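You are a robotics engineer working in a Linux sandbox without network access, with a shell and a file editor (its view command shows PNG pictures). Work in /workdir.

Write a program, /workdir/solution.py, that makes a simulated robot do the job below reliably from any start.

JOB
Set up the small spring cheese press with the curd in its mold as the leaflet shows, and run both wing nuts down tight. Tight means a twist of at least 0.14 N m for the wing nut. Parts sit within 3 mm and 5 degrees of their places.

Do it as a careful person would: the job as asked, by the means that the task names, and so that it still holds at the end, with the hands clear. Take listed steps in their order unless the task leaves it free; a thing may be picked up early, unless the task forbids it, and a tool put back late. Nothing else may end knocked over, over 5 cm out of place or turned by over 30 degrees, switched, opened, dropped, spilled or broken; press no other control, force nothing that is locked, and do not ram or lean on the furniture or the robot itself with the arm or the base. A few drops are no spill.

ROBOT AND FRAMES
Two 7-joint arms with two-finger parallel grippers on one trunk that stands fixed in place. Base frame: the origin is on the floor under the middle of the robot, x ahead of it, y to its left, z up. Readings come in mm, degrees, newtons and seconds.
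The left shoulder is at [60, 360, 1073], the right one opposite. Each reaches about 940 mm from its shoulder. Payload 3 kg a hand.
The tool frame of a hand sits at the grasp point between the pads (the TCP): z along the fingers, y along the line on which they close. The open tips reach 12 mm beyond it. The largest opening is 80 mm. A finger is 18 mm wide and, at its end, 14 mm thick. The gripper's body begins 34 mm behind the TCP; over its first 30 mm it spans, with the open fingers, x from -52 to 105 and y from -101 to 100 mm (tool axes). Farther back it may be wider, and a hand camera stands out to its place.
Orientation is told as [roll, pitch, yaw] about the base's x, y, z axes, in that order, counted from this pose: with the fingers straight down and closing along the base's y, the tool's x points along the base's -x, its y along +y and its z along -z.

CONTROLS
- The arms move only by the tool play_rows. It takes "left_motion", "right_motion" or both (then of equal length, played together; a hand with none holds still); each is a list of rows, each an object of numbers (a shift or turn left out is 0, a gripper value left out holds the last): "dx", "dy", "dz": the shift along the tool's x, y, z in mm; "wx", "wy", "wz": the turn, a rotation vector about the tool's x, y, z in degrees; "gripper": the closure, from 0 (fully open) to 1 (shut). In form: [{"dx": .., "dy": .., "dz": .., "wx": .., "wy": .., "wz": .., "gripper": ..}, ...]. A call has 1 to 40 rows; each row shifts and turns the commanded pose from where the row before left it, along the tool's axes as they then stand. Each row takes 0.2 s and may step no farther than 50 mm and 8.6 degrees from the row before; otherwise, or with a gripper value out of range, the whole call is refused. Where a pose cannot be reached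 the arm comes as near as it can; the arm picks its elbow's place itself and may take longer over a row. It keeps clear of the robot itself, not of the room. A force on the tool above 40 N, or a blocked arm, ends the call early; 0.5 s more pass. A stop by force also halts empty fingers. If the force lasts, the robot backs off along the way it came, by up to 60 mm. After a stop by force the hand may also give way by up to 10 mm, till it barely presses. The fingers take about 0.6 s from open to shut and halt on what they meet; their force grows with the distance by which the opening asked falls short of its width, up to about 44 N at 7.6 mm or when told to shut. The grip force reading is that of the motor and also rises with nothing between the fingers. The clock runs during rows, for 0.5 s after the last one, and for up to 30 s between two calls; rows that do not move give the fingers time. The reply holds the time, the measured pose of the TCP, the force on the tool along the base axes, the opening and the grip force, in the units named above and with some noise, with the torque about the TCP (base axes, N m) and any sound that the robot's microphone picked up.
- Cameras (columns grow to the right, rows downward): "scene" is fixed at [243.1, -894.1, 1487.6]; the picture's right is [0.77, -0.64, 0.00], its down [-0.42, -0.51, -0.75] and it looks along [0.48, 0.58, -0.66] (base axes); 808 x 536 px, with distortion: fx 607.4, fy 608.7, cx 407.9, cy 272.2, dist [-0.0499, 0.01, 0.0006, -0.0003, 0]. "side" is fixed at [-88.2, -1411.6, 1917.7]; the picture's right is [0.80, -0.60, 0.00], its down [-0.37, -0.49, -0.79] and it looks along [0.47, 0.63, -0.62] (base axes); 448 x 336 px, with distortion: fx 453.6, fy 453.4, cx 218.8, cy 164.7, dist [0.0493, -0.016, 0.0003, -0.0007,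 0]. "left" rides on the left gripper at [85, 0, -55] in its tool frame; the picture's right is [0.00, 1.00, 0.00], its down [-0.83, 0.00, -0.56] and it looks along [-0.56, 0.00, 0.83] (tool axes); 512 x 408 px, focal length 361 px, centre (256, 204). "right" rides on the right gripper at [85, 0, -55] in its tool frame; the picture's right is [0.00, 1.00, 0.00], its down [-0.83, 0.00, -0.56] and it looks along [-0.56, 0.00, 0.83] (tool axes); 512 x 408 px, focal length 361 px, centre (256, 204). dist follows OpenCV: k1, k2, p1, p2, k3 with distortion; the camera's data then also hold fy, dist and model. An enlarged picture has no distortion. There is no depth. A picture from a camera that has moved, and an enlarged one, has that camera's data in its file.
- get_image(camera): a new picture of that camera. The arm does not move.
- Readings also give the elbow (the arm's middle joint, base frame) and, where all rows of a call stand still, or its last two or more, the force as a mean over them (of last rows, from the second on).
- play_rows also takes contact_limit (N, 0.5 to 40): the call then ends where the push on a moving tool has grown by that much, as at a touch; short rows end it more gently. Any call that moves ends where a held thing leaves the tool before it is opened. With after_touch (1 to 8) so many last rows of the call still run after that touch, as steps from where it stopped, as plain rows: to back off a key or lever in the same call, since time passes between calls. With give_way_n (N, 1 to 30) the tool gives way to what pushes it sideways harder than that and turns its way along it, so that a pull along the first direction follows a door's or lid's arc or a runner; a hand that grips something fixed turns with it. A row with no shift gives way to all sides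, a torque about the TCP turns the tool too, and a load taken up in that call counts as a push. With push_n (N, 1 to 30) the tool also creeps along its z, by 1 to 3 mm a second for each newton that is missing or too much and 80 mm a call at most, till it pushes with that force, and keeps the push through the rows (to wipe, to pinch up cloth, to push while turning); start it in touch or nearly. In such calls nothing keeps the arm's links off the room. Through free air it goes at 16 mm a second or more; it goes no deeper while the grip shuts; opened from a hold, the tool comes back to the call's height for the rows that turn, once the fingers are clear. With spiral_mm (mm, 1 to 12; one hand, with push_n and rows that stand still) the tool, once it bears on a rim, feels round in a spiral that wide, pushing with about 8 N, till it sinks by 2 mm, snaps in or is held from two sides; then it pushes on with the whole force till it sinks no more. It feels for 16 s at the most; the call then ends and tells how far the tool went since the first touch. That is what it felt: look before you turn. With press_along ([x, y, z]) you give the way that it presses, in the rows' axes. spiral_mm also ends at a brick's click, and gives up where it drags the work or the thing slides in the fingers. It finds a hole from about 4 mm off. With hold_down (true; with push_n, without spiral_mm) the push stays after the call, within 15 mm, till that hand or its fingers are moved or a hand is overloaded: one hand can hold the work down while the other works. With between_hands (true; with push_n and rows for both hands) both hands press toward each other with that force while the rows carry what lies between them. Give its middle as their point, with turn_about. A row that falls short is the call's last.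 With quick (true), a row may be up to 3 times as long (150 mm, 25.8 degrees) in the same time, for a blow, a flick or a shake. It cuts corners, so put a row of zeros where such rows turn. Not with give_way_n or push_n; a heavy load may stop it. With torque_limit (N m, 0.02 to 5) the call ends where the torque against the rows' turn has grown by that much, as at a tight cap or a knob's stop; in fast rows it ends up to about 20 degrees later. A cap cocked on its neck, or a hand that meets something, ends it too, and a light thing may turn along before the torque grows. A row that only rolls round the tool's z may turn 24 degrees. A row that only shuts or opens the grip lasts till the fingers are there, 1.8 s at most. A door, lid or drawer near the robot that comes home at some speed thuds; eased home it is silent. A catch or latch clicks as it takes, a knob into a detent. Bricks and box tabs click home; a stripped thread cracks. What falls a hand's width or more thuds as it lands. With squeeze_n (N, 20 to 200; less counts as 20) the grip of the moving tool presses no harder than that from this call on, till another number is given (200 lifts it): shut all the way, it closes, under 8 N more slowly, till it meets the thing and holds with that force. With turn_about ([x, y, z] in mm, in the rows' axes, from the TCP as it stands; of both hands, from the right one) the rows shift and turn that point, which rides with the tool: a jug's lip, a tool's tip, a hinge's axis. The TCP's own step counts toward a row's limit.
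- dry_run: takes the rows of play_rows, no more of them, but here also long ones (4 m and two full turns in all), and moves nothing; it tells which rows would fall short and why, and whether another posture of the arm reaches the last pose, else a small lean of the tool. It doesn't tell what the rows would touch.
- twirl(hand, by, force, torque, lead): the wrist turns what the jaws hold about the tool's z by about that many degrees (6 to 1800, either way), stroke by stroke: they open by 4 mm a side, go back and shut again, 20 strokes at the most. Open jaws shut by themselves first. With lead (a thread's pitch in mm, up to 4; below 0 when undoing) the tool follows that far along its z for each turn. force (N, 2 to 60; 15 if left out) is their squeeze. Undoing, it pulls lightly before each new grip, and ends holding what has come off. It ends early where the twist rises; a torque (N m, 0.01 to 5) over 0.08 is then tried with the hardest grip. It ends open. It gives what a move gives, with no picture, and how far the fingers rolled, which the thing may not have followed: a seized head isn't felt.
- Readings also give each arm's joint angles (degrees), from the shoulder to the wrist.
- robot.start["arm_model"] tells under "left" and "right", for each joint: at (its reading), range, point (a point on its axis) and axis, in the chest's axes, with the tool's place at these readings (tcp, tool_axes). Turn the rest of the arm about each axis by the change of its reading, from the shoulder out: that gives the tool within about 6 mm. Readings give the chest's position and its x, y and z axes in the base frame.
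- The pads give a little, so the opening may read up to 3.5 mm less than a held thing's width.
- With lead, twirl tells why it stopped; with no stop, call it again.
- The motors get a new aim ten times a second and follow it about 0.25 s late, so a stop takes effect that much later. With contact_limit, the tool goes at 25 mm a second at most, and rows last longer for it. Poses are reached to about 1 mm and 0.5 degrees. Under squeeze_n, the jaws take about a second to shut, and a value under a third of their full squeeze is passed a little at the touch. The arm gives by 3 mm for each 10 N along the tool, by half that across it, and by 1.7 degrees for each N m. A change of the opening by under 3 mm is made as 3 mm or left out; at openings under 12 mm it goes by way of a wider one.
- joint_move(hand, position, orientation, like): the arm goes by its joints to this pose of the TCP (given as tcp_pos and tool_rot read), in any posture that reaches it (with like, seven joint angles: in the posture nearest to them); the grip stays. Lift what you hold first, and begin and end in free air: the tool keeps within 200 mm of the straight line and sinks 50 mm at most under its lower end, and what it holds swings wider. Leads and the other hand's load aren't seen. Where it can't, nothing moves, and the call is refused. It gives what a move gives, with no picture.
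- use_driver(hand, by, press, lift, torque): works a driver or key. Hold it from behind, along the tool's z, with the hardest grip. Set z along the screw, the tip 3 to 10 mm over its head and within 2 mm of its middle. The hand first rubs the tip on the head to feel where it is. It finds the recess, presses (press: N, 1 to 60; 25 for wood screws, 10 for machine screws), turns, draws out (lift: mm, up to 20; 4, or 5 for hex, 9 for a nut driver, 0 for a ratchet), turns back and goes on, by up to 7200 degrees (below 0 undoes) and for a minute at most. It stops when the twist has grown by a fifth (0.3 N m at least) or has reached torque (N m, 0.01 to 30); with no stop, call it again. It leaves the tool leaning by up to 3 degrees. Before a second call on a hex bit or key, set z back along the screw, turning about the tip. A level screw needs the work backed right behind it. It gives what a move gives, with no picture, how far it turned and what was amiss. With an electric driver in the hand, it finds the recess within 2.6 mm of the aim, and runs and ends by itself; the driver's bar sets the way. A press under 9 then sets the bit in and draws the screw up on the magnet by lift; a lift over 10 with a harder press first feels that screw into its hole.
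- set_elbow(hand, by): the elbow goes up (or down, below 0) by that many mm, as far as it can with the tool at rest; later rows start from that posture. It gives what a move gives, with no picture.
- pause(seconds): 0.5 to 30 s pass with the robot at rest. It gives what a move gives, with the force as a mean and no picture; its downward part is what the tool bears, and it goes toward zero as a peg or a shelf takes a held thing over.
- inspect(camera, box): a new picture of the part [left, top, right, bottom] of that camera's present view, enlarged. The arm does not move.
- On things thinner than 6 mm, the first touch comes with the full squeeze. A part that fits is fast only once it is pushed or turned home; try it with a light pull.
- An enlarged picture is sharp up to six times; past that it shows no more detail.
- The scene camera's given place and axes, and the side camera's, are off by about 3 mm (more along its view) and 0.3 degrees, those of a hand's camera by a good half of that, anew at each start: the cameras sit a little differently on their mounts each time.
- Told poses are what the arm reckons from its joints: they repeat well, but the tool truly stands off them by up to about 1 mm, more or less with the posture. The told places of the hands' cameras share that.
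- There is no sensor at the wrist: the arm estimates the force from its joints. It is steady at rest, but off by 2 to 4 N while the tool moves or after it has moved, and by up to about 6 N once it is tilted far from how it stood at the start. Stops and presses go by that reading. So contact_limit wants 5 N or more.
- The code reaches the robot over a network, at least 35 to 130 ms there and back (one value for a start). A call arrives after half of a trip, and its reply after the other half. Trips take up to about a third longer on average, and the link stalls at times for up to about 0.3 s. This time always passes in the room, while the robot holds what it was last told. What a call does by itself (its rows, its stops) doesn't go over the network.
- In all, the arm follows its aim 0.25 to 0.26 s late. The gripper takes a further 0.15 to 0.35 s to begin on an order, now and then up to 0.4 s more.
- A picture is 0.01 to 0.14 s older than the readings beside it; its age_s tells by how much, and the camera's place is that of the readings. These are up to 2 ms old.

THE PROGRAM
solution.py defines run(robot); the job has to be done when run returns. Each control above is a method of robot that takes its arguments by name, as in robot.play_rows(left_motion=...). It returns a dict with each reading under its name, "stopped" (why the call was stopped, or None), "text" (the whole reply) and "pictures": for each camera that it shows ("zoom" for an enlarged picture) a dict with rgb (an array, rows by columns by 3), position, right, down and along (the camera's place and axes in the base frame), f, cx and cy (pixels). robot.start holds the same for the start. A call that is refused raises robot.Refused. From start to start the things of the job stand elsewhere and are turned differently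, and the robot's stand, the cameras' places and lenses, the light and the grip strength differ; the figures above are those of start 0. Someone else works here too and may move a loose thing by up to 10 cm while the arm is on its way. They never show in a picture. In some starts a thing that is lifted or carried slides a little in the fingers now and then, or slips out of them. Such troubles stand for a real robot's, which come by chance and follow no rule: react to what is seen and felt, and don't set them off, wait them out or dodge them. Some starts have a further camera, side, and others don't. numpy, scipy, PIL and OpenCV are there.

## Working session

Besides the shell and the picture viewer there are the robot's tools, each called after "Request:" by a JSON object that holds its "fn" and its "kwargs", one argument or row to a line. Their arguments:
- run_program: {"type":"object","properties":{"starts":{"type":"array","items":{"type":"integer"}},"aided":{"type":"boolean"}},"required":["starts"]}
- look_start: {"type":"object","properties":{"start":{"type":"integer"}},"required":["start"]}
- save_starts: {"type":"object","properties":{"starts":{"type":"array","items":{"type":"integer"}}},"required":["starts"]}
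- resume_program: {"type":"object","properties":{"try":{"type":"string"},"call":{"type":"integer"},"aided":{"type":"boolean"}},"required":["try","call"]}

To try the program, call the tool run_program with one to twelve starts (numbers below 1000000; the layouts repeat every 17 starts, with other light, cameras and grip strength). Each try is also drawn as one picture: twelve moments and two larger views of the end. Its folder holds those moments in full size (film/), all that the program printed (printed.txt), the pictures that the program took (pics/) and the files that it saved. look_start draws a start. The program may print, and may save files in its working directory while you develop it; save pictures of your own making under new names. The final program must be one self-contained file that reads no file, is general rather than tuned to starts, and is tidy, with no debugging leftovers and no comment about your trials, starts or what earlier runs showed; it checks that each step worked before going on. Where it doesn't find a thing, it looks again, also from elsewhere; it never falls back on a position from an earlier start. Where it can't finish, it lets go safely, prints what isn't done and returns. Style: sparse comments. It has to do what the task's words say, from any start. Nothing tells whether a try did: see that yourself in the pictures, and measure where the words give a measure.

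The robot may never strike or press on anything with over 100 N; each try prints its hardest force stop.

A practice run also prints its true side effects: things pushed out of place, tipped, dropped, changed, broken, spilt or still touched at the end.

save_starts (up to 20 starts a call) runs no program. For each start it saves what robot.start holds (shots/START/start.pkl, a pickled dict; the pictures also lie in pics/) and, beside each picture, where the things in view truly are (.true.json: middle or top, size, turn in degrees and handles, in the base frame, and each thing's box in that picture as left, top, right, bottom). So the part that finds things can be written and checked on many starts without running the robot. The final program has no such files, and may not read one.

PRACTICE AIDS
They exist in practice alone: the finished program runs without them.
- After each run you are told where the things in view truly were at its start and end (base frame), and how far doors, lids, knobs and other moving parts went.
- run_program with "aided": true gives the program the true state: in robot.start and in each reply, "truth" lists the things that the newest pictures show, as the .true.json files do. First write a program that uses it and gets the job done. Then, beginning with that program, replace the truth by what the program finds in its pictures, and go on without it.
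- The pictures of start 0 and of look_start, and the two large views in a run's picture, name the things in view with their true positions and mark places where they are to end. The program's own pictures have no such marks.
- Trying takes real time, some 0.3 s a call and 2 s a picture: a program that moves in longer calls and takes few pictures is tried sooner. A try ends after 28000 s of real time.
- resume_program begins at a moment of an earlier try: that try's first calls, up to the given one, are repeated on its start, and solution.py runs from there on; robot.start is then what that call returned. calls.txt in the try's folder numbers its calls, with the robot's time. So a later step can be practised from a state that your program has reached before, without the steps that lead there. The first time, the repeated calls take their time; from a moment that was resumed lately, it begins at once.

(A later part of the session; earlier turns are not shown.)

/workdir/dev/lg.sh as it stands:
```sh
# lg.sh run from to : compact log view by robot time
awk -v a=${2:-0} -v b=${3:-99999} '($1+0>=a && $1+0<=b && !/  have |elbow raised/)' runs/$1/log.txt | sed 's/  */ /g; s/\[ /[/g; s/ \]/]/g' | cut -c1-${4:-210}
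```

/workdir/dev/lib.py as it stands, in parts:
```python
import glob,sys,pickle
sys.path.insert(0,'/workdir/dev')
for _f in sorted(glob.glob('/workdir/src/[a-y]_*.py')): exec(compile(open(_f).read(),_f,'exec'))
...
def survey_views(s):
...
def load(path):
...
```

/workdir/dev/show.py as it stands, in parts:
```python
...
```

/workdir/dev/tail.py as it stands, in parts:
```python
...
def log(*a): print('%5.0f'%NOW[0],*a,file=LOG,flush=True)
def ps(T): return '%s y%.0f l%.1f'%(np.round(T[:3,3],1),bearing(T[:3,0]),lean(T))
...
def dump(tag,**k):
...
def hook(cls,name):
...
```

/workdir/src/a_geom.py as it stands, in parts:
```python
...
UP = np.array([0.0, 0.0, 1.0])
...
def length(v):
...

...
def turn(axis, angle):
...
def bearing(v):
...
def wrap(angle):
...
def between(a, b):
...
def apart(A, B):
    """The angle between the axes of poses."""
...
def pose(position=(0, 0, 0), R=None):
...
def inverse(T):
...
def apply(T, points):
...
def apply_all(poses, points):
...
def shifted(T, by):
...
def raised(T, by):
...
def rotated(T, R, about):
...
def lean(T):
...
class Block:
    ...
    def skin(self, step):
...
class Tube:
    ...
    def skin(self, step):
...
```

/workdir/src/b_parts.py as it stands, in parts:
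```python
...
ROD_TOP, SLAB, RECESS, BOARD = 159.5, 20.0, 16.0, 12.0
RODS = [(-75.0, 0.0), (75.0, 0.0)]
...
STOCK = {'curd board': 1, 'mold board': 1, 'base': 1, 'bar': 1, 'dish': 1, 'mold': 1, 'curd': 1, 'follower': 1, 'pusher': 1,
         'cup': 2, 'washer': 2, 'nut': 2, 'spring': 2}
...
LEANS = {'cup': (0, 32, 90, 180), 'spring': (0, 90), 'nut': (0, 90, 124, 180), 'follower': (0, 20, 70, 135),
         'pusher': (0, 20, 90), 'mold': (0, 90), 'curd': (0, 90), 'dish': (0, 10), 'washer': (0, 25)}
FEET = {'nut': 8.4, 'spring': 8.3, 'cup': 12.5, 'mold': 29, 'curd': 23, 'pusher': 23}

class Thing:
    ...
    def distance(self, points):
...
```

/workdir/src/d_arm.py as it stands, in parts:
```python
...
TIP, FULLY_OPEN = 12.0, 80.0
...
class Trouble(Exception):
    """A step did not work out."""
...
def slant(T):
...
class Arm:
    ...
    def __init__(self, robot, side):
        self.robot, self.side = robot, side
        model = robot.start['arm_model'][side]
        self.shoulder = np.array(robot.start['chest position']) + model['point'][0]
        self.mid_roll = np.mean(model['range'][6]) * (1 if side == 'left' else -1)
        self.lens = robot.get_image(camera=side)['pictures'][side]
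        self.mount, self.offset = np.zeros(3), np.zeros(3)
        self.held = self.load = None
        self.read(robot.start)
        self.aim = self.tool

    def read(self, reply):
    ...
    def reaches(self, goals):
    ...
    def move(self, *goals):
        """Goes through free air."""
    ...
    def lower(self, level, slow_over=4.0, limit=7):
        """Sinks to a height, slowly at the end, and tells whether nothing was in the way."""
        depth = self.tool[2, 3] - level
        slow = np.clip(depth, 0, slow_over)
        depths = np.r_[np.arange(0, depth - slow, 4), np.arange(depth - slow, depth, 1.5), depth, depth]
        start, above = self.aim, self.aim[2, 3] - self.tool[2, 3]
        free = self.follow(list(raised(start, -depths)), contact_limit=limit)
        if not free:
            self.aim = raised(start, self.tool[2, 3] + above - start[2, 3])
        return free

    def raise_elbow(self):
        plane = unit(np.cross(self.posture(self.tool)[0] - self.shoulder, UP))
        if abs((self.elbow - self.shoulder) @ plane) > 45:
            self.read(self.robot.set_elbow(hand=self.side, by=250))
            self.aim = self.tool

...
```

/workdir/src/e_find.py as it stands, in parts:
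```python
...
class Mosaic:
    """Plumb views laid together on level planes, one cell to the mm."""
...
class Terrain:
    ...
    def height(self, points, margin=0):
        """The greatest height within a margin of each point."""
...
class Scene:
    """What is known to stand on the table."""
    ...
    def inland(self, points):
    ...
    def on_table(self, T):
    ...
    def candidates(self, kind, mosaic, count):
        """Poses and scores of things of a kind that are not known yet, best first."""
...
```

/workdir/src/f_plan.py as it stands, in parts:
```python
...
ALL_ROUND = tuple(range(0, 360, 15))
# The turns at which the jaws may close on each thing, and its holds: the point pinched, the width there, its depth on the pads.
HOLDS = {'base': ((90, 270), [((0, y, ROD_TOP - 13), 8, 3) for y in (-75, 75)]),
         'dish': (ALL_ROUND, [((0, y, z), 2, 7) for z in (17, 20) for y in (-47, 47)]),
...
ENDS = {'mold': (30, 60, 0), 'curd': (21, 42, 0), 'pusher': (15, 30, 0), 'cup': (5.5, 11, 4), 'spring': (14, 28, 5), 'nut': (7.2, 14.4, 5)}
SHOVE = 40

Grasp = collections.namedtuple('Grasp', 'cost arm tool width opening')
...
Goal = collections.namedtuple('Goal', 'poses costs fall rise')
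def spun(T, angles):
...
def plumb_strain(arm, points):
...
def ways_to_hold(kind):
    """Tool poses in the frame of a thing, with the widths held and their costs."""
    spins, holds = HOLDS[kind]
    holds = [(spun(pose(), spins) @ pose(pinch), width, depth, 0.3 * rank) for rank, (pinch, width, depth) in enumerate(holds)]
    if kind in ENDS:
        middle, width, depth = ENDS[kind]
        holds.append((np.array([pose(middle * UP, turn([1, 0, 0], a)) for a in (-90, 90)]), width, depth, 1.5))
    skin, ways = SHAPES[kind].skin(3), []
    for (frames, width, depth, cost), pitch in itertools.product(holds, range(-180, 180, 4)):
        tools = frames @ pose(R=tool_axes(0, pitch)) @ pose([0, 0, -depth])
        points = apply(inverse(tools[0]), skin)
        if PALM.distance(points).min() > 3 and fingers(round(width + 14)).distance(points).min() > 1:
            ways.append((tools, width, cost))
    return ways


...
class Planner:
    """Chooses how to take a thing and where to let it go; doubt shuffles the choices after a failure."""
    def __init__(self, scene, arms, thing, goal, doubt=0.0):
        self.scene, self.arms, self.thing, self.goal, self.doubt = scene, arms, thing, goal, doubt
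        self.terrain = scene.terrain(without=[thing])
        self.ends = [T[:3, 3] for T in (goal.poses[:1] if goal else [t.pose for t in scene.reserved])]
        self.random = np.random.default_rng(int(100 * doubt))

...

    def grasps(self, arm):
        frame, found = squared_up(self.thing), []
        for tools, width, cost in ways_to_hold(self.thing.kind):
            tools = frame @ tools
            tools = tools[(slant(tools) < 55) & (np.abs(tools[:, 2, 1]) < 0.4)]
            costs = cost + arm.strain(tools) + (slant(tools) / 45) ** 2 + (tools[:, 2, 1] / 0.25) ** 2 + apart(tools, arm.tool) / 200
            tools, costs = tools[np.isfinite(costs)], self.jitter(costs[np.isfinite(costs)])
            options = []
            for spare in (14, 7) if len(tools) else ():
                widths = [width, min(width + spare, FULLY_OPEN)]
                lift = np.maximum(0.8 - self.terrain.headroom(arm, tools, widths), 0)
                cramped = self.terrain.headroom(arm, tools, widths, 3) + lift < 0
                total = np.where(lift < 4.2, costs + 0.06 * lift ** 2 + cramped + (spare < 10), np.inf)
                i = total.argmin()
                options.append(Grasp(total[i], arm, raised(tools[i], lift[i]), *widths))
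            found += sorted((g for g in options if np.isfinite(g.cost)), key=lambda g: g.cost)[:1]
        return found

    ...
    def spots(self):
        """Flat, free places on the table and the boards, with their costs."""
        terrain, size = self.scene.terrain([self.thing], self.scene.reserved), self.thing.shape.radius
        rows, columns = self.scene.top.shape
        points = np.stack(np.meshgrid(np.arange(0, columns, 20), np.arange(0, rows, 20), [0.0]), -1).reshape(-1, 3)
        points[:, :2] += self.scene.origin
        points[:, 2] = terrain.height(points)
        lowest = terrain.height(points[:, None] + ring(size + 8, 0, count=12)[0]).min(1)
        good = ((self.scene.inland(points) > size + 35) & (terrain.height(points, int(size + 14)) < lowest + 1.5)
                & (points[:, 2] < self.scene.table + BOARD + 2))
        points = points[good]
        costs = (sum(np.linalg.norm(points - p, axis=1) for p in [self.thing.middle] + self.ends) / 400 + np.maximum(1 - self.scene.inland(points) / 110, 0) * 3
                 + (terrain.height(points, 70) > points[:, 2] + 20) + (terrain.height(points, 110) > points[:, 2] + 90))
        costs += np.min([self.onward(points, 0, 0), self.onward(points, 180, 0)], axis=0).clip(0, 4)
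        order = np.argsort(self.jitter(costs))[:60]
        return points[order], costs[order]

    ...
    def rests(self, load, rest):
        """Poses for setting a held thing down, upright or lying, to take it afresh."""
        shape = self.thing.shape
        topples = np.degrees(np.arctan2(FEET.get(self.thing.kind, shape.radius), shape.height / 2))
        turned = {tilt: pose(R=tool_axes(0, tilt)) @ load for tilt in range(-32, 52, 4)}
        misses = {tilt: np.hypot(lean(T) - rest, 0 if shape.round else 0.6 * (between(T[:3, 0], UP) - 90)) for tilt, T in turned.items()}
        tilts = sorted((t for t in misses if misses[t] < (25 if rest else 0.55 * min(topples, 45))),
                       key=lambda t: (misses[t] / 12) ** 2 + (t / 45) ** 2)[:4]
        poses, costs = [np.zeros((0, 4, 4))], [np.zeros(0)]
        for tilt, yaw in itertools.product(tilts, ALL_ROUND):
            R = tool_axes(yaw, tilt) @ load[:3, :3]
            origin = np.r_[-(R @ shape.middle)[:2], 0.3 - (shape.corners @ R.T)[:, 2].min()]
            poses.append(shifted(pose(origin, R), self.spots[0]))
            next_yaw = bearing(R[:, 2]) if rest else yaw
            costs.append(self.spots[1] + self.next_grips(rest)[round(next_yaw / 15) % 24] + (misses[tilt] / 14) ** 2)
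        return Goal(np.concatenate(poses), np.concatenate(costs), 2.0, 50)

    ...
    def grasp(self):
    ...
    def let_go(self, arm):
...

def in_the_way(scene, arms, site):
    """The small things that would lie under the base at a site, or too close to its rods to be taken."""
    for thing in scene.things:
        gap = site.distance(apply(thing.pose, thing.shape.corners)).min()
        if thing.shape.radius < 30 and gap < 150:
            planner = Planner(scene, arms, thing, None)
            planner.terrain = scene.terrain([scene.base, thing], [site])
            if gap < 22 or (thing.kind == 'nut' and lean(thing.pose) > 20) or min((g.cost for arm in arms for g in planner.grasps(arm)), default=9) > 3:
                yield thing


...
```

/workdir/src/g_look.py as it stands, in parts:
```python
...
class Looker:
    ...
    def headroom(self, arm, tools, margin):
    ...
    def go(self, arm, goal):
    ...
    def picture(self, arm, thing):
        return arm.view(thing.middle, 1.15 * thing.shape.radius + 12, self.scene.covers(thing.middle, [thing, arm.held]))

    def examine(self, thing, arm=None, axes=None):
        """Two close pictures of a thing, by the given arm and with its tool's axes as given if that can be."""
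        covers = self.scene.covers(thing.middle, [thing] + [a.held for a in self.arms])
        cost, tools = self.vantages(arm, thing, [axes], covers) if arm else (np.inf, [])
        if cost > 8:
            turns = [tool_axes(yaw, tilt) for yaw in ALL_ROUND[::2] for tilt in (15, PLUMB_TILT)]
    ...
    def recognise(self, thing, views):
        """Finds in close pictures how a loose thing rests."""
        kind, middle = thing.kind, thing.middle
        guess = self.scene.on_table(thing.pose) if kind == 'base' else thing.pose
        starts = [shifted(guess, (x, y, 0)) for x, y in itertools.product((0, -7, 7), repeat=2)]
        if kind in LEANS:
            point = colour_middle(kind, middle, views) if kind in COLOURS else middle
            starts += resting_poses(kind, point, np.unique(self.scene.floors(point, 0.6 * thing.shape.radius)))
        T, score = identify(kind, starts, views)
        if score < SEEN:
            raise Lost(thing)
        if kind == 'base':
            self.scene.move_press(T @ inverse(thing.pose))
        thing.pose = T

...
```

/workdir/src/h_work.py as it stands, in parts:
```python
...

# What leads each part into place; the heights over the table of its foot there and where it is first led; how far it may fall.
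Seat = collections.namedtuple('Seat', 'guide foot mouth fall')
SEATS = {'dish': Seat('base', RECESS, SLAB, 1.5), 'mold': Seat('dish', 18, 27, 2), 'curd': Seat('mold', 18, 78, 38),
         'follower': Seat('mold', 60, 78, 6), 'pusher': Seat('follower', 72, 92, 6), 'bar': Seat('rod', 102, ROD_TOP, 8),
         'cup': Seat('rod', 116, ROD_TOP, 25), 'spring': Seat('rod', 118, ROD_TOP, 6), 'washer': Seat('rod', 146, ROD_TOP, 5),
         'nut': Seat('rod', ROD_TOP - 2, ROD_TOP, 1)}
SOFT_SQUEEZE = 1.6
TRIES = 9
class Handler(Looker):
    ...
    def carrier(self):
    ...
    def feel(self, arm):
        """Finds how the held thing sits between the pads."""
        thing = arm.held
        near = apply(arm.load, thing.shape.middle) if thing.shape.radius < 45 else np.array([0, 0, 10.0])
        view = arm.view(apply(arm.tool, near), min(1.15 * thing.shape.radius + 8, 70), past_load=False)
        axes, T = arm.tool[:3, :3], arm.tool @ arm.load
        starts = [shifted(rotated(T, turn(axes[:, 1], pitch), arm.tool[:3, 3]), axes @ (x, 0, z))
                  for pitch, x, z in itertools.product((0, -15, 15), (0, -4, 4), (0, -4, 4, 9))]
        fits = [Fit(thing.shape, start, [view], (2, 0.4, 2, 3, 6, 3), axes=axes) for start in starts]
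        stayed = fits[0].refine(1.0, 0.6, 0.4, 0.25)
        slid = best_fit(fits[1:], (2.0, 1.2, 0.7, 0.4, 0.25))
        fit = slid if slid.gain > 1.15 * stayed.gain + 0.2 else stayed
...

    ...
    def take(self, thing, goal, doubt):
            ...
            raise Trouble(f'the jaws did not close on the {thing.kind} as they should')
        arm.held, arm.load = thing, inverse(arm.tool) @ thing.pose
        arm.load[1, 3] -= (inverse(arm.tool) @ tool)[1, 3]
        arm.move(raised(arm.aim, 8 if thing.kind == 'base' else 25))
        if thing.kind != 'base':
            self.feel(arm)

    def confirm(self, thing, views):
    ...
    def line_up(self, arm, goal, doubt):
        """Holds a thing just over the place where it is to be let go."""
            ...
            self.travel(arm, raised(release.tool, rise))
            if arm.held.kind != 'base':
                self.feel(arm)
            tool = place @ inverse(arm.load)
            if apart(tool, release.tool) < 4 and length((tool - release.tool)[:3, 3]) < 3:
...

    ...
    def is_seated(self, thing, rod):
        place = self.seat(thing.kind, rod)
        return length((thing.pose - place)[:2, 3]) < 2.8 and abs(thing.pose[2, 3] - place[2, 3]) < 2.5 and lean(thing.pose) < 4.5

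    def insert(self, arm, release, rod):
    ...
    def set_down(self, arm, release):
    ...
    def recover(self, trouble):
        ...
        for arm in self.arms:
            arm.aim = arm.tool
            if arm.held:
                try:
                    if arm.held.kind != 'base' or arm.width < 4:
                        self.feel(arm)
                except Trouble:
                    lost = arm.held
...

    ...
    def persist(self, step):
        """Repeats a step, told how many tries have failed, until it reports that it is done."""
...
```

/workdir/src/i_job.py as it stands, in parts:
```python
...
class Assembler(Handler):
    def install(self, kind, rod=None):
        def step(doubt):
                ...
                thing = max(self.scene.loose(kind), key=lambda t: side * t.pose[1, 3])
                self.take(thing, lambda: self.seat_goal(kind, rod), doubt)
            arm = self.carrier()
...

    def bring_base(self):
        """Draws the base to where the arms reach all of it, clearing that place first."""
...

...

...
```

```bash
cd /workdir; ls runs/015_start14/film | head -20; awk '$2+0>=148 || $3+0>=148' runs/015_start14/calls.txt | sed -n 1,3p | cut -c1-200; grep -n "" runs/015_start14/calls.txt | awk 'NR>128 && NR<160' | cut -c1-150; grep -A3 "^  149\|^  167\|^  169" runs/015_start14/log.txt | cut -c1-330
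```

```text
00_0s.png
01_28s.png
02_64s.png
03_86s.png
04_110s.png
05_139s.png
06_180s.png
07_223s.png
08_282s.png
09_355s.png
10_444s.png
11_545s.png
134 148.2 s play_rows
135 149.4 s play_rows
136 150.5 s play_rows
129:129 139.8 s dry_run
130:130 141.5 s play_rows
131:131 142.7 s set_elbow
132:132 144.3 s play_rows
133:133 145.4 s play_rows
134:134 148.2 s play_rows
135:135 149.4 s play_rows
136:136 150.5 s play_rows
137:137 150.6 s dry_run
138:138 159.2 s play_rows
139:139 160.9 s play_rows
140:140 162.2 s set_elbow
141:141 163.4 s play_rows
142:142 164.6 s play_rows
143:143 165.7 s play_rows
144:144 166.8 s play_rows
145:145 168.0 s play_rows
146:146 169.2 s play_rows
147:147 169.9 s play_rows
148:148 171.7 s play_rows
149:149 173.2 s pause
150:150 173.7 s dry_run
151:151 179.9 s play_rows
152:152 180.0 s dry_run
153:153 185.9 s play_rows
154:154 186.0 s inspect
155:155 186.1 s dry_run
156:156 187.7 s play_rows
157:157 187.7 s inspect
158:158 188.2 s dry_run
159:159 190.5 s play_rows
  149     grip 0.0 r [ 727.4 -162.6  893.9] y-69 s7.8 err [-0.1 -0.2 -0.3] F [0.0, 0.3, 0.0] M 0.57 w 7.5 25.7 q [13, 37, 2, 90, 7, 53, 79] 
  150   plan base n1 right grasp 0.0 [ 727.1 -162.2  902.7] y-69 s7.8 open 0 -> final 0.1 [668.6 -35.2 893.9] y180 s7.8 fall 0.0 lean 0 0.0s
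  162     elbow raised from [-3, 38, 37, 98, -35, 47, -129] to [14, 33, 16, 99, -18, 43, -139]
  167     STOP r [668.8 -34.7 903.2] y-180 s7.9 err [ 0.3 -0.6 15.8] F [1.3, 0.8, -3.2] M 0.14 w 7.5 26.1 q [13, 33, 16, 99, -19, 42, -139] ["stopped in row 2 (right hand): the force on the tool changed by as much as was asked; the commanded pose now lies on the row's line, as far along as the tool got"]
  167     lowered False 9.3 over the level F [ 1.3  0.8 -3.2]
  168     grip 16.5 r [668.6 -35.2 903.2] y-180 s7.7 err [ 0.1 -1.1  6.5] F [1.1, 0.8, -0.9] M 0.18 w 16.5 0.1 q [13, 33, 16, 99, -18, 42, -139] 
  169 TROUBLE the hand fell short of its aim
  173 CHECKPOINT base time 173.2 real 188
  173 == dish
  173   plan dish n11 left grasp 3.0 [888.2 154.7 782.3] y-167 s42.9 open 16 -> final 3.1 [664.8 -62.7 795.1] y-180 s44.0 fall 0.0 lean 0 0.0s
```

View /workdir/runs/015_start14/film.png

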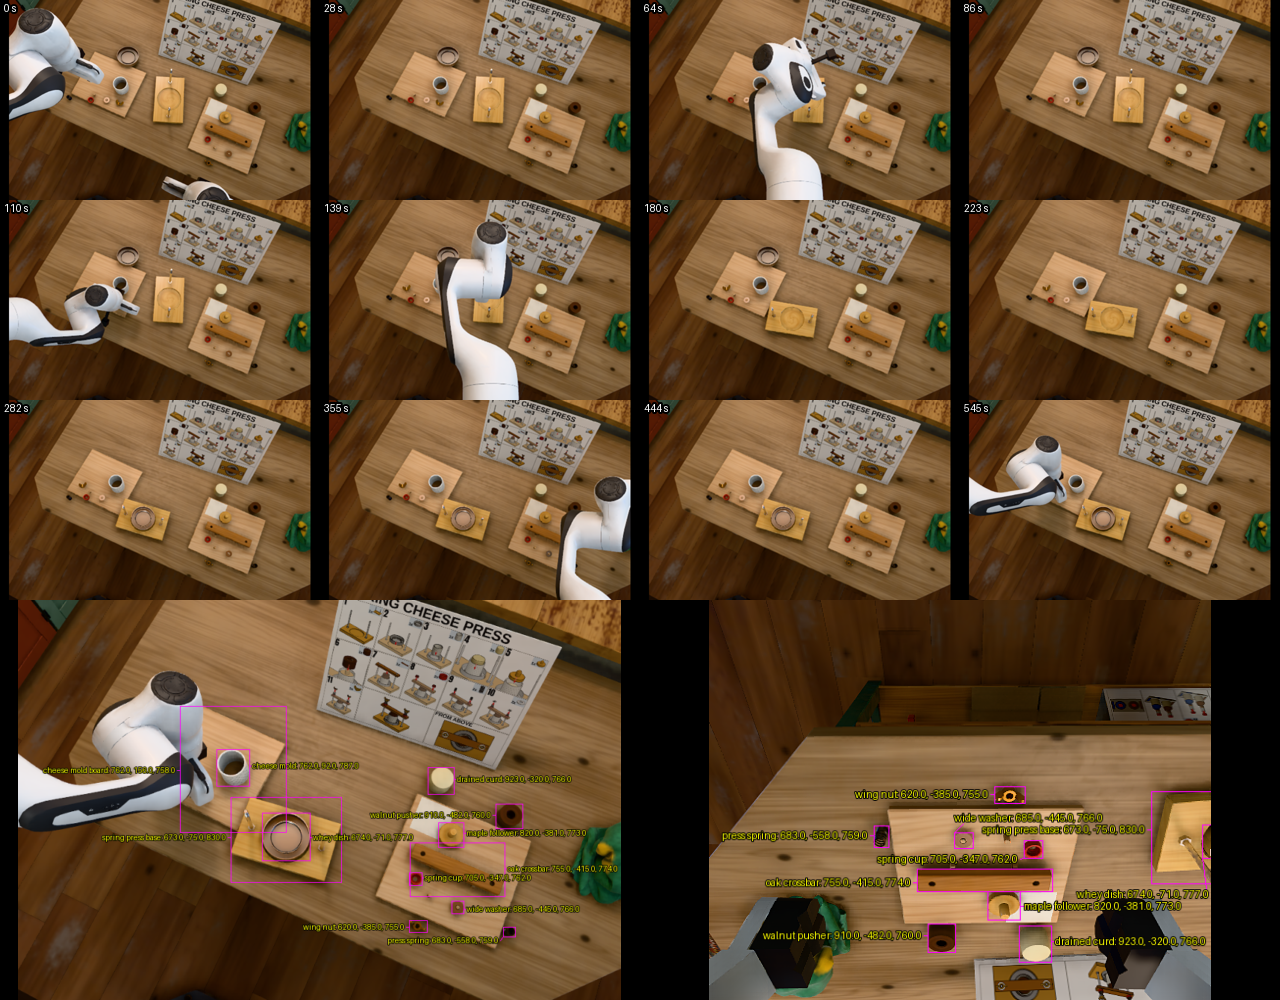

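```bash
cd /workdir; sh dev/lg.sh 015_start0 766 1100 200 | grep -E "grip 4|feel|STOP|recog" | sed 's/q \[.*//' | head -40; python3 dev/show.py runs/015_start0 56 58 44 46 55
```

```text
 772 recognise #56 curd 0.40 [838.4 -384.9 756.9] y-0 l0.8 mid [838.2 -384.8 777.9] moved [-1.3 -0. -0.5]
 781 grip 47.9 r [837.9 -384.4 797.1] y-0 s4.5 err [0. 0. -0.2] F [-0.5, 0.2, -1.4] M 0.05 w 48.1 0.7 
 783 feel #58 curd 0.23 (gain -0.3 / 0.1) shift [-8.11 0.07 -5.74] turn [0. -12.3 0.] w 48.1
 784 feel #59 curd 0.24 (gain -0.1 / 0.2) shift [-8.54 0.01 -5.43] turn [-1. -10. -0.] w 48.1
 802 recognise #60 curd 0.57 [838.2 -384.2 757.6] y-0 l0.6 mid [838.4 -384.3 778.6] moved [0.7 0.3 0.7]
 813 grip 47.9 r [838.6 -384.5 797.9] y165 s0.9 err [-0.5 -0.2 0.9] F [-0.9, 1.6, 1.2] M 0.02 w 48.1 0.1 
 814 feel #62 curd 0.19 (gain -0.2 / 0.0) shift [0.2 -0.2 0.11] turn [0.2 -1.7 0.] w 48.1
 815 feel #63 curd 0.19 (gain -0.1 / 0.1) shift [0.2 -0.1 0.2] turn [0.2 -1.9 0.] w 48.1
 833 recognise #64 curd 0.54 [837.7 -384.5 757.4] y0 l0.6 mid [837.9 -384.6 778.4] moved [0.2 -1. 0.1]
 844 grip 47.9 r [836.9 -383.6 797.5] y135 s7.2 err [0.1 0.2 -0.3] F [-1.7, 0.3, 0.9] M 0.1 w 48.1 1.0 
 845 feel #66 curd 0.21 (gain -0.9 / 0.0) shift [9.48 -0.18 -4.75] turn [0.4 11.1 0.] w 48.1
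 846 feel #67 curd 0.19 (gain -0.8 / -0.1) shift [-0.01 0.02 -4.41] turn [-0.1 13. 0.] w 48.1
 865 recognise #68 curd 0.54 [842.4 -384.2 757.2] y0 l0.8 mid [842.2 -384.5 778.2] moved [-0.7 -1.2 0.3]
 870 recognise #69 curd 0.32 [842.5 -384.2 756.8] y-0 l0.9 mid [842.2 -384.2 777.8] moved [-0.1 0.3 -0.3]
 882 grip 47.9 r [841.7 -385.3 796.] y75 s4.3 err [-0.5 -0.6 -0.7] F [-0.4, 0.3, 1.4] M 0.31 w 48.1 0.2 
 884 feel #71 curd 0.25 (gain -0.2 / 0.4) shift [-0.08 -0.1 -3.96] turn [-0.6 0.3 0.] w 48.1
 884 feel #72 curd 0.24 (gain -0.3 / 0.3) shift [-0.02 -0.09 -4.06] turn [-0.7 0.1 0.1] w 48.1
 902 recognise #73 curd 0.58 [841.9 -384.3 757.5] y-0 l0.7 mid [842.1 -384.5 778.5] moved [-0.3 -0.9 0.6]
 908 recognise #74 curd 0.54 [842.1 -384.1 757.4] y-0 l0.7 mid [842.3 -384.2 778.4] moved [0.2 0.3 -0.1]
 918 grip 47.9 r [841.8 -385.4 796.8] y60 s7.8 err [0. -0.3 0.3] F [-2.7, 0.9, -0.1] M 0.17 w 48.1 0.4 
 920 feel #76 curd 0.22 (gain -0.2 / 0.0) shift [0.92 -0.07 7.23] turn [1.6 0.3 -0.2] w 48.1
 921 feel #77 curd 0.23 (gain -0.4 / 0.1) shift [1.41 -0.12 9.39] turn [1.5 1.6 -0.2] w 48.1
 938 recognise #78 curd 0.56 [842.4 -383.9 757.2] y0 l0.8 mid [842.3 -384.1 778.2] moved [-0.7 -0.5 0.6]
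 944 recognise #79 curd 0.56 [842.6 -384.1 757.5] y0 l0.8 mid [842.9 -384.2 778.5] moved [0.6 -0. 0.2]
 952 grip 47.9 r [842.6 -384.4 798.5] y150 s3.1 err [-0.3 -0.3 0.] F [-2.2, 1.0, 0.3] M 0.05 w 48.1 0.1 
 954 feel #81 curd 0.29 (gain -0.4 / 0.2) shift [-6.48 -0.09 -7.08] turn [2.7 -0.3 0.2] w 48.1
 960 feel #82 curd 0.20 (gain -0.4 / -0.1) shift [-0.71 0. -3.19] turn [-1.2 17.1 0.1] w 48.1
 961 feel #83 curd 0.21 (gain -0.3 / 0.0) shift [-5.88 0.04 -1.91] turn [-0.4 -16.1 -0.1] w 48.1
 985 recognise #84 curd 0.48 [842.1 -384.1 756.9] y-0 l0.9 mid [841.9 -383.8 777.9] moved [0. 1. -0.4]
 996 grip 47.9 r [841.3 -383.8 796.6] y-45 s0.9 err [0.3 0.1 -0.9] F [-0.4, 0.4, 0.1] M 0.14 w 48.1 0.7 
 997 feel #86 curd 0.19 (gain -0.7 / -0.2) shift [10.01 0.05 -0.42] turn [2.3 15.7 -0.3] w 48.1
 998 feel #87 curd 0.25 (gain -0.7 / 0.2) shift [-7.92 -0.05 -6.26] turn [0.4 -11.7 0.] w 48.1
 1021 recognise #88 curd 0.43 [839.8 -387.1 757.2] y0 l0.8 mid [839.5 -387.3 778.2] moved [-0.9 -1. 0.3]
 1028 recognise #89 curd 0.36 [839.6 -386.6 757.] y0 l0.9 mid [839.5 -386.3 778.] moved [-0.1 1. -0.1]
 1039 grip 47.9 r [839.2 -386.6 797.1] y30 s7.8 err [0.3 0.8 -0.4] F [-2.6, 0.6, 1.3] M 0.12 w 48.1 0.6 
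 1040 feel #91 curd 0.22 (gain -0.2 / 0.1) shift [0.36 0.13 3.22] turn [-0.2 -2.7 -0.] w 48.1
```

View /tmp/show.png

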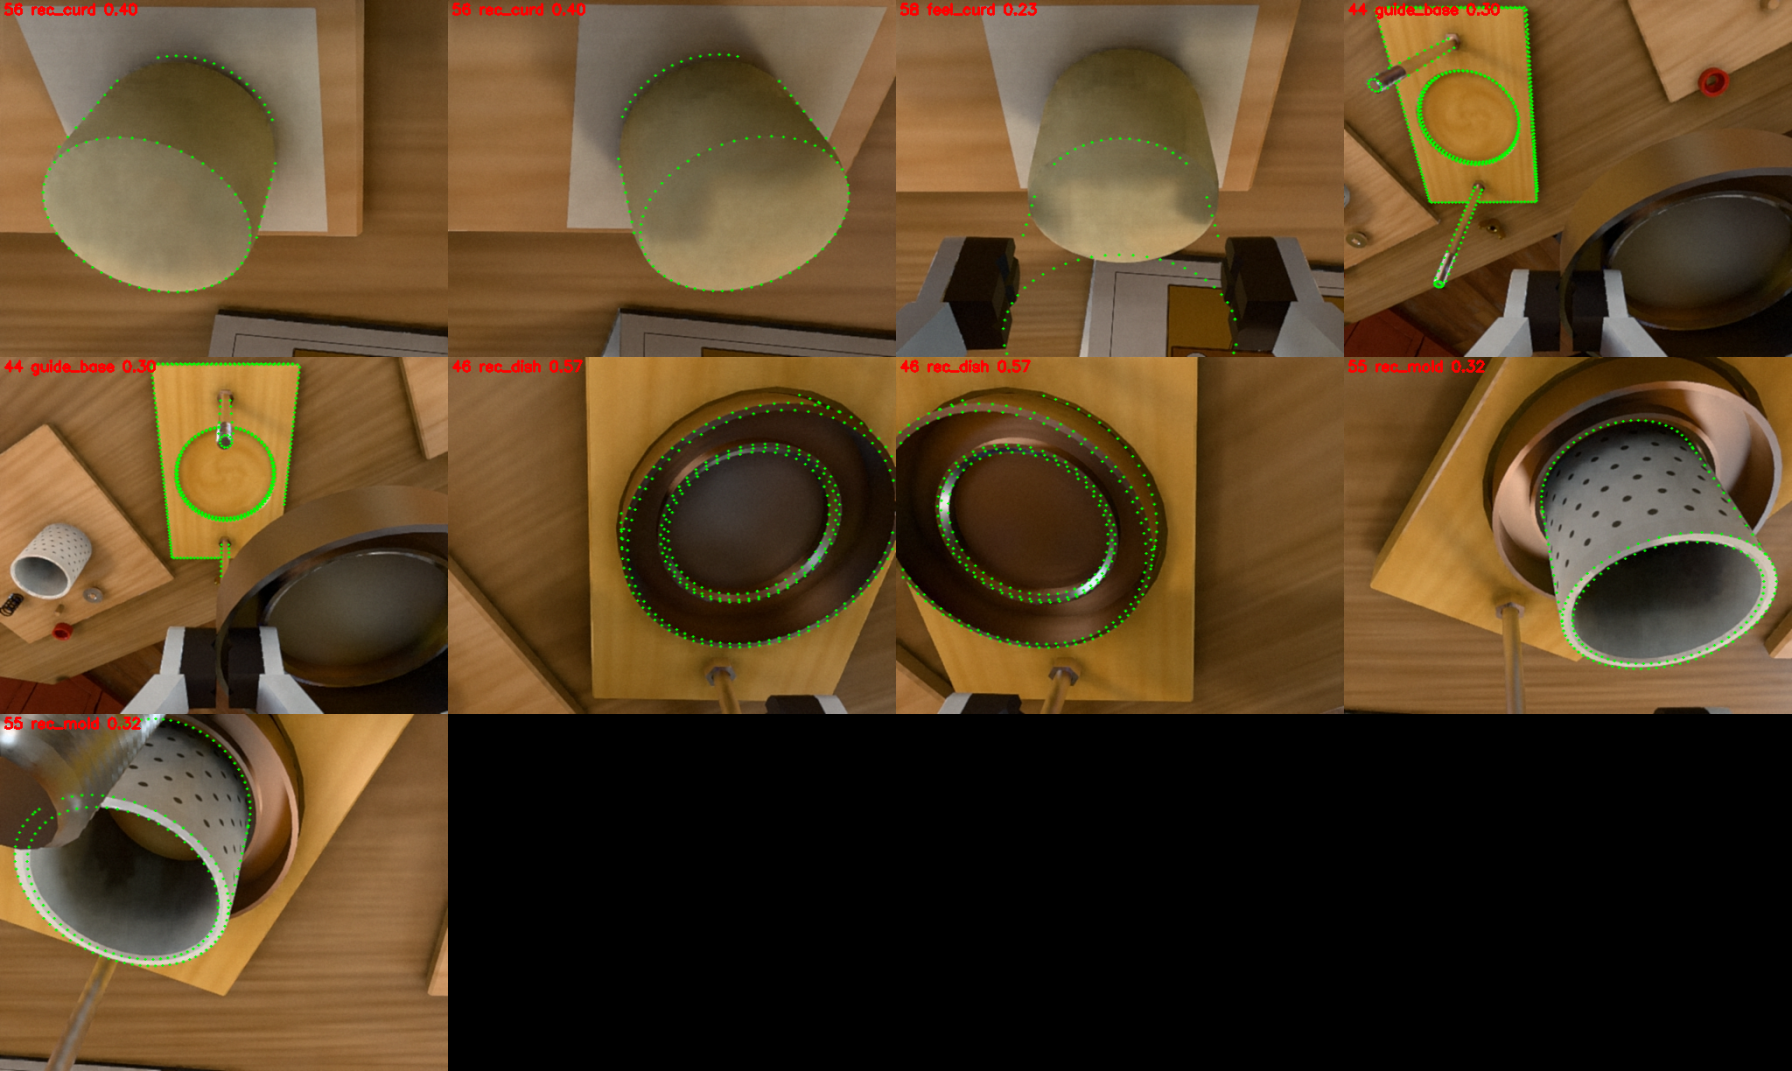

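```bash
cd /workdir; python3 - <<'EOF'
def sub(p,a,b,n=1):
    s=open(p).read(); assert a in s,(p,a); open(p,'w').write(s.replace(a,b) if n==0 else s.replace(a,b,n))
def cut(p,a,b,new):
    s=open(p).read(); i=s.index(a); j=s.index(b,i) if b else len(s); open(p,'w').write(s[:i]+new+s[j:])
sub('src/b_parts.py',"FEET = {'nut': 8.4, 'spring': 8.3, 'cup': 12.5, 'mold': 29, 'curd': 23, 'pusher': 23}",
 "# The leans from which a thing falls upright when it is let go.\nSTEADY = {'nut': 30, 'cup': 32, 'washer': 32, 'spring': 15, 'pusher': 27, 'follower': 27, 'mold': 21, 'curd': 21, 'dish': 21, 'bar': 10}")
P='src/f_plan.py'
sub(P,"""{'base': ((90, 270), [((0, y, ROD_TOP - 13), 8, 3) for y in (-75, 75)]),""","""{'base': (ALL_ROUND, [((0, 0, ROD_TOP - 13), 8, 3)]),""")
sub(P,"""    holds = [(spun(pose(), spins) @ pose(pinch), width""","""    axis = pose([*RODS[0], 0]) if kind == 'base' else pose()
    holds = [(spun(axis, spins) @ pose(pinch), width""")
sub(P,"""        topples = np.degrees(np.arctan2(FEET.get(self.thing.kind, shape.radius), shape.height / 2))
""","")
sub(P,"(25 if rest else 0.55 * min(topples, 45))","(25 if rest else STEADY[self.thing.kind])")
sub(P,"""np.hypot(lean(T) - rest, 0 if shape.round else 0.6 * (between(T[:3, 0], UP) - 90))""","""np.hypot(lean(T) - rest, 0 if shape.round else 0.4 * (between(T[:3, 0], UP) - 90))""")
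sub(P,"""                lift = np.maximum(0.8 - self.terrain.headroom(arm, tools, widths), 0)""","""                lift = np.maximum(0.3 - self.terrain.headroom(arm, tools, widths), 0)""")
sub(P,"""                options.append(Grasp(total[i], arm, raised(tools[i], lift[i]), *widths))""",
"""                tool = raised(tools[i], lift[i])
                if np.isfinite(total[i]):
                    options.append(Grasp(total[i] + self.looseness(tool, width), arm, tool, *widths))""")
sub(P,"""    def grasps(self, arm):""","""    def looseness(self, tool, width):
        \"\"\"The cost of catching the thing only with the rim of a pad.\"\"\"
        x, y, z = apply(inverse(tool) @ self.thing.pose, self.thing.shape.skin(2)).T
        inside = np.minimum(TIP - z, 9 - np.abs(x))
        purchase = min(inside[np.abs(side * y - width / 2) < 4].max(initial=0) for side in (-1, 1))
        return max(5 - purchase, 0) ** 2 / 2 if purchase > 2 else np.inf

    def grasps(self, arm):""")
sub(P,"""self.scene.terrain([self.thing], self.scene.reserved), self.thing""","""self.scene.terrain([self.thing], self.scene.reserved), self.thing""")
sub(P,"[t.pose for t in scene.reserved])]","[t.pose for t in scene.reserved[-1:]])]")
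cut(P,"def in_the_way(",None,'''def in_the_way(scene, arms, path):
    """The small things that the base would run into, or that would lie too close to its rods to be taken."""
    for thing in scene.things:
        gaps = [base.distance(apply(thing.pose, thing.shape.corners)).min() for base in path]
        if thing.shape.radius < 30 and min(gaps) < 150:
            planner = Planner(scene, arms, thing, None)
            planner.terrain = scene.terrain([scene.base, thing], path[-1:])
            cramped = gaps[-1] < 150 and (min((g.cost for arm in arms for g in planner.grasps(arm)), default=9) > 3
                                          or (thing.kind == 'nut' and lean(thing.pose) > 20))
            if min(gaps) < 20 or cramped:
                yield thing


def site_costs(scene, arms, poses):
    """How hard it is for the arms to work from straight above on the base in each pose."""
    points = apply_all(poses, np.array([(*RODS[0], ROD_TOP), (*RODS[1], ROD_TOP), (0, 0, 60)]))
    strains = np.array([plumb_strain(arm, points) for arm in arms])
    beyond = np.linalg.norm(points[None, ..., :2] - np.array([arm.shoulder[:2] for arm in arms])[:, None, None], axis=-1) / 100
    strains = np.where(np.isfinite(strains), strains, beyond)
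    return 2 * strains.sum(-1).min(0) + np.minimum(strains[..., :2].min(-1), 2).sum(0) + np.minimum(strains[..., 2], 1).sum(0)


def best_haul(scene, arms, doubt):
    """The poses through which to draw the base by its first rod, like a cart, if that brings it to a better place."""
    base, small = scene.base, [t for t in scene.things if t.shape.radius < 30]
    terrain, cluttered = scene.terrain([base] + small), scene.terrain([base])
    xs, ys = (np.arange(0, n, 10) + o for n, o in zip(scene.top.shape[::-1], scene.origin))
    targets = np.stack(np.meshgrid(xs, ys, [scene.table]), -1).reshape(-1, 3)
    outline, share, paths = base.shape.solids[0].skin(20), np.linspace(0, 1, 9), []
    for start in spun(base.pose, (0, 180)):
        rod, front = apply(start, [*RODS[0], 0]), bearing(-start[:3, 0])
        for way in targets[scene.inland(targets) > 50] - rod:
            off = np.radians(wrap(bearing(way) - front))
            if abs(off) < 1.7 and 15 < length(way) < 400:
                yaws = off - 2 * np.arctan(np.tan(off / 2) * np.exp(-length(way) * share / TRAIL))
                moves = np.tile(pose(rod), (len(share), 1, 1))
                moves[:, :3, :3] = Rotation.from_rotvec(np.outer(yaws, UP)).as_matrix()
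                paths.append(shifted(moves @ pose(-rod) @ start, np.outer(share, way)))
    paths = np.array(paths)
    swept = apply_all(paths[:, 1:], outline)
    free = (terrain.height(swept, 3).max((1, 2)) < scene.table + 3) & (scene.inland(swept[:, -1]).min(1) > 22)
    paths, swept = paths[free], swept[free]
    costs = (site_costs(scene, arms, paths[:, -1]) + np.linalg.norm((paths[:, -1] - paths[:, 0])[:, :3, 3], axis=1) / 400
             + sum((terrain.height(swept[:, 2:], margin).max(2) > scene.table + 3).mean(1) for margin in (10, 20, 35))
             + 1.5 * (cluttered.height(swept, 25) > terrain.height(swept, 25) + 1).any((1, 2))
             + np.maximum(1 - scene.inland(swept[:, -1]).min(1) / 50, 0) + doubt * np.random.default_rng(0).random(len(paths)))
    if len(paths) and costs.min() < site_costs(scene, arms, base.pose[None])[0] - 1:
        return paths[costs.argmin()]
''')
sub(P,"SHOVE = 40\n","SHOVE, TRAIL = 45, 160\n")
P='src/g_look.py'
cut(P,"        guess = self.scene.on_table","        if kind in LEANS:","""        guesses = [thing.pose]
        if kind == 'base':
            rod = apply(thing.pose, [*RODS[0], 0])
            guesses = [rotated(self.scene.on_table(thing.pose), turn(UP, yaw), rod) for yaw in (0, -6, 6, -12, 12)]
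        starts = [shifted(T, (x, y, 0)) for T in guesses for x, y in itertools.product((0, -7, 7), repeat=2)]
""")
P='src/h_work.py'
cut(P,"SEATS = {","SOFT_SQUEEZE","""SEATS = {'dish': Seat('base', RECESS, SLAB, 1.5, 1.6), 'mold': Seat('dish', 20, 27, 2, 3), 'curd': Seat('mold', 20, 80, 38, 5),
         'follower': Seat('mold', 62, 80, 6, 4.5), 'pusher': Seat('follower', 74, 94, 6, 4.5), 'bar': Seat('rod', 104, ROD_TOP, 8, 3),
         'cup': Seat('rod', 118, ROD_TOP, 25, 6), 'spring': Seat('rod', 120, ROD_TOP, 6, 6), 'washer': Seat('rod', 148, ROD_TOP, 5, 7),
         'nut': Seat('rod', ROD_TOP - 2, ROD_TOP, 1, 6)}
""")
sub(P,"'guide foot mouth fall'","'guide foot mouth fall lean'")
sub(P,"how far it may fall.","how far it may fall and lean.")
sub(P,"""abs(thing.pose[2, 3] - place[2, 3]) < 2.5 and lean(thing.pose) < 4.5""","""-3 < thing.pose[2, 3] - place[2, 3] < 4 and lean(thing.pose) < SEATS[thing.kind].lean""")
sub(P,"""        thing = arm.held
        near =""","""        thing = arm.held
        if arm.width < max(arm.held_width - 5, 1):
            raise Trouble(f'the {thing.kind} has left the hand')
        near =""")
sub(P,"""        arm.held, arm.load = thing, inverse(arm.tool) @ thing.pose""","""        arm.held, arm.load, arm.held_width = thing, inverse(arm.tool) @ thing.pose, arm.width""")
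sub(P,"""        arm.move(raised(arm.aim, 8 if thing.kind == 'base' else 25))
        if thing.kind != 'base':
            self.feel(arm)
""","""        return arm

    def pick_up(self, thing, goal, doubt):
        arm = self.take(thing, goal, doubt)
        arm.move(raised(arm.aim, 25))
        self.feel(arm)
""")
sub(P,"""            if arm.held.kind != 'base':
                self.feel(arm)
            tool = place""","""            self.feel(arm)
            tool = place""")
sub(P,"""            arm.aim = arm.tool
            if arm.held:
                try:
                    if arm.held.kind != 'base' or arm.width < 4:
                        self.feel(arm)
""","""            arm.rest(1.0)
            if arm.held:
                try:
                    self.feel(arm)
""")
P='src/d_arm.py'
sub(P,"self.held = self.load = None","self.held = self.load = self.held_width = None")
sub(P,"""    def raise_elbow(self):""","""    def rest(self, seconds):
        self.read(self.robot.pause(seconds=seconds))
        if length((self.aim - self.tool)[:3, 3]) > 2.5 or apart(self.aim, self.tool) > 2:
            self.aim = self.tool

    def raise_elbow(self):""")
sub(P,"""        if not free:
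            self.aim = raised(start, self.tool[2, 3] + above - start[2, 3])
""","""        if not free:
            self.aim = raised(start, self.tool[2, 3] + above - start[2, 3])
""")
P='src/i_job.py'
sub(P,"self.take(thing, lambda: self.seat_goal","self.pick_up(thing, lambda: self.seat_goal")
cut(P,"    def bring_base(",None,'''    def haul(self, path, doubt):
        base = self.scene.base
        base.pose = path[0]
        arm = self.take(base, lambda: Goal(path[-1:], np.zeros(1), 1.0, 0), doubt)
        try:
            tools = list(path @ inverse(path[0]) @ arm.aim)
            if length((base.pose - path[0])[:3, 3]) > 10 or not arm.reaches(tools):
                raise Trouble('the base cannot be drawn that way')
            arm.move(*[raised(T, 2.5) for T in tools], tools[-1])
        finally:
            self.let_go(arm)
        self.recognise(base, self.examine(base))

    def bring_base(self):
        """Draws the base to where the arms reach all of it, clearing the way first."""
        scene = self.scene

        def step(doubt):
            if not self.carrier():
                path = best_haul(scene, self.arms, doubt)
                scene.reserved = [] if path is None else [Thing('base', T) for T in path]
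                if path is None:
                    return True
                thing = next(in_the_way(scene, self.arms, scene.reserved), None)
                if not thing:
                    return self.haul(path, doubt)
                self.pick_up(thing, lambda: None, doubt)
            self.set_down(self.carrier(), self.line_up(self.carrier(), None, doubt))
        self.persist(step)
''')
EOF
cat >> dev/tail.py <<'EOF'
@hook(globals(),'best_haul')
def _(old,scene,arms,doubt):
    t=time.time(); p=old(scene,arms,doubt); log('  haul from cost %.1f'%site_costs(scene,arms,scene.base.pose[None])[0],p is not None and (ps(p[0]),ps(p[-1]),'%.1f'%site_costs(scene,arms,p[-1:])[0]),'%.1fs'%(time.time()-t)); return p
START=int(os.getcwd().split('start')[-1].split('_')[0]) if 'start' in os.getcwd() else -1
EOF
cat > dev/sim0.py <<'EOF'
# offline stand-ins for planning tests
import sys; sys.path.insert(0,'/workdir/dev')
from lib import *
import os,time
class Fake:
    def __init__(s,start): s.start=pickle.load(open(f'/workdir/shots/{start}/start.pkl','rb'))
    def get_image(s,camera): return s.start
def offline(s):
    w=Assembler(Fake(s)); f=f'/workdir/data/scene{s}.pkl'
    if not os.path.exists(f):
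        m=Mosaic(survey_views(s)); w.scene=Scene(m); w.scene.table=745.
        for k,n in STOCK.items():
            for T,score in w.scene.candidates(k,m,n+2)[:n]: w.scene.things.append(Thing(k,T))
        pickle.dump(dict(w.scene.__dict__,things=[(t.kind,t.pose) for t in w.scene.things]),open(f,'wb'))
    w.scene=Scene.__new__(Scene); w.scene.__dict__=pickle.load(open(f,'rb')); w.scene.things=[Thing(*t) for t in w.scene.things]
    return w
EOF
cat > /tmp/v.py <<'EOF'
import sys,time; sys.path.insert(0,'/workdir/dev')
from sim0 import *
import multiprocessing as mp
def job(s):
    w=offline(s); sc=w.scene; out='%d %s %.1f'%(s,ps(sc.base.pose)[:-5],site_costs(sc,w.arms,sc.base.pose[None])[0])
    for i in range(3):
        t0=time.time(); p=best_haul(sc,w.arms,0)
        if p is None: break
        sc.reserved=[Thing('base',T) for T in p]; way=list(in_the_way(sc,w.arms,sc.reserved))
        for t in way: sc.things.remove(t)
        sc.base.pose=p[0]; g=Planner(sc,w.arms,sc.base,Goal(p[-1:],np.zeros(1),1,0)).grasp()
        sc.base.pose=p[-1]
        out+=' -> %s %.1f %s %s (%.0fs)'%(ps(p[-1])[:-5],site_costs(sc,w.arms,p[-1:])[0],[t.kind for t in way],g and (g.arm.side,round(g.cost,1),round(slant(g.tool))),time.time()-t0)
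    return out
with mp.Pool(2) as P:
    for o in P.imap(job,range(17)): print(o.replace('np.float64',''),flush=True)
EOF
time OMP_NUM_THREADS=1 python3 /tmp/v.py
```

```text
0 [ 810.6 -205.4  745. ] y-96 5.3 -> [ 733.5 -180.7  745. ] y-54 2.0 ['nut'] ('right', (0.1), 8) (2s)
1 [ 796.8 -119.2  745. ] y-3 20.4 -> [ 683.  -101.8  745. ] y-7 0.2 ['nut'] ('right', (0.0), 0) (2s)
2 [ 865.  -121.9  745. ] y-3 39.0 -> [ 736.6 -197.8  745. ] y26 3.0 ['nut'] ('right', (0.0), 0) (2s) -> [ 703.8 -156.5  745. ] y-5 1.0 [] ('right', (0.0), 0) (1s)
3 [ 813.9 -200.1  745. ] y-87 4.5
4 [ 779.7 -197.9  745. ] y-165 19.3 -> [ 705.2 -163.1  745. ] y-10 1.0 ['nut'] ('right', (0.0), 0) (2s)
5 [ 817.6 -191.5  745. ] y-175 20.6 -> [ 713.4 -164.1  745. ] y-10 1.1 ['nut'] ('right', (0.0), 0) (2s)
6 [ 850.2 -207.4  745. ] y-4 37.6 -> [ 710.7 -169.3  745. ] y-14 1.0 ['nut'] ('right', (0.0), 0) (1s)
7 [ 732.9 -188.9  745. ] y-11 3.0 -> [ 661.7 -120.2  745. ] y-34 0.0 ['nut'] ('right', (0.0), 0) (2s)
8 [ 797.2 -172.6  745. ] y-92 4.1
9 [ 828.  -213.7  745. ] y-30 21.2 -> [ 709.4 -177.   745. ] y-20 1.1 ['nut'] ('right', (0.0), 0) (1s)
10 [ 795.1 -231.3  745. ] y-164 19.4 -> [ 709.1 -173.7  745. ] y-19 1.0 ['nut'] ('right', (0.0), 0) (1s)
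11 [ 811.2 -172.3  745. ] y-10 20.3 -> [ 730.1 -142.7  745. ] y-16 1.0 ['nut'] ('right', (0.0), 0) (1s)
12 [ 812.3 -203.4  745. ] y-176 19.9 -> [ 727.3 -148.9  745. ] y-22 1.0 ['nut'] ('right', (0.0), 0) (1s)
13 [ 839.9 -191.5  745. ] y-176 25.0 -> [ 673.9 -197.5  745. ] y2 1.2 ['nut'] ('right', (0.0), 0) (1s)
14 [ 797.4 -134.9  745. ] y-159 20.1 -> [ 684.1 -101.1  745. ] y-8 0.2 ['nut'] ('right', (0.0), 0) (1s)
15 [ 817.3 -197.8  745. ] y-78 4.6
16 [ 824.5 -139.3  745. ] y-107 23.9 -> [ 709.3 -125.9  745. ] y19 1.0 ['nut'] ('right', (0.0), 0) (1s)
real	2m48.925s
user	5m16.098s
sys	0m4.184s
```

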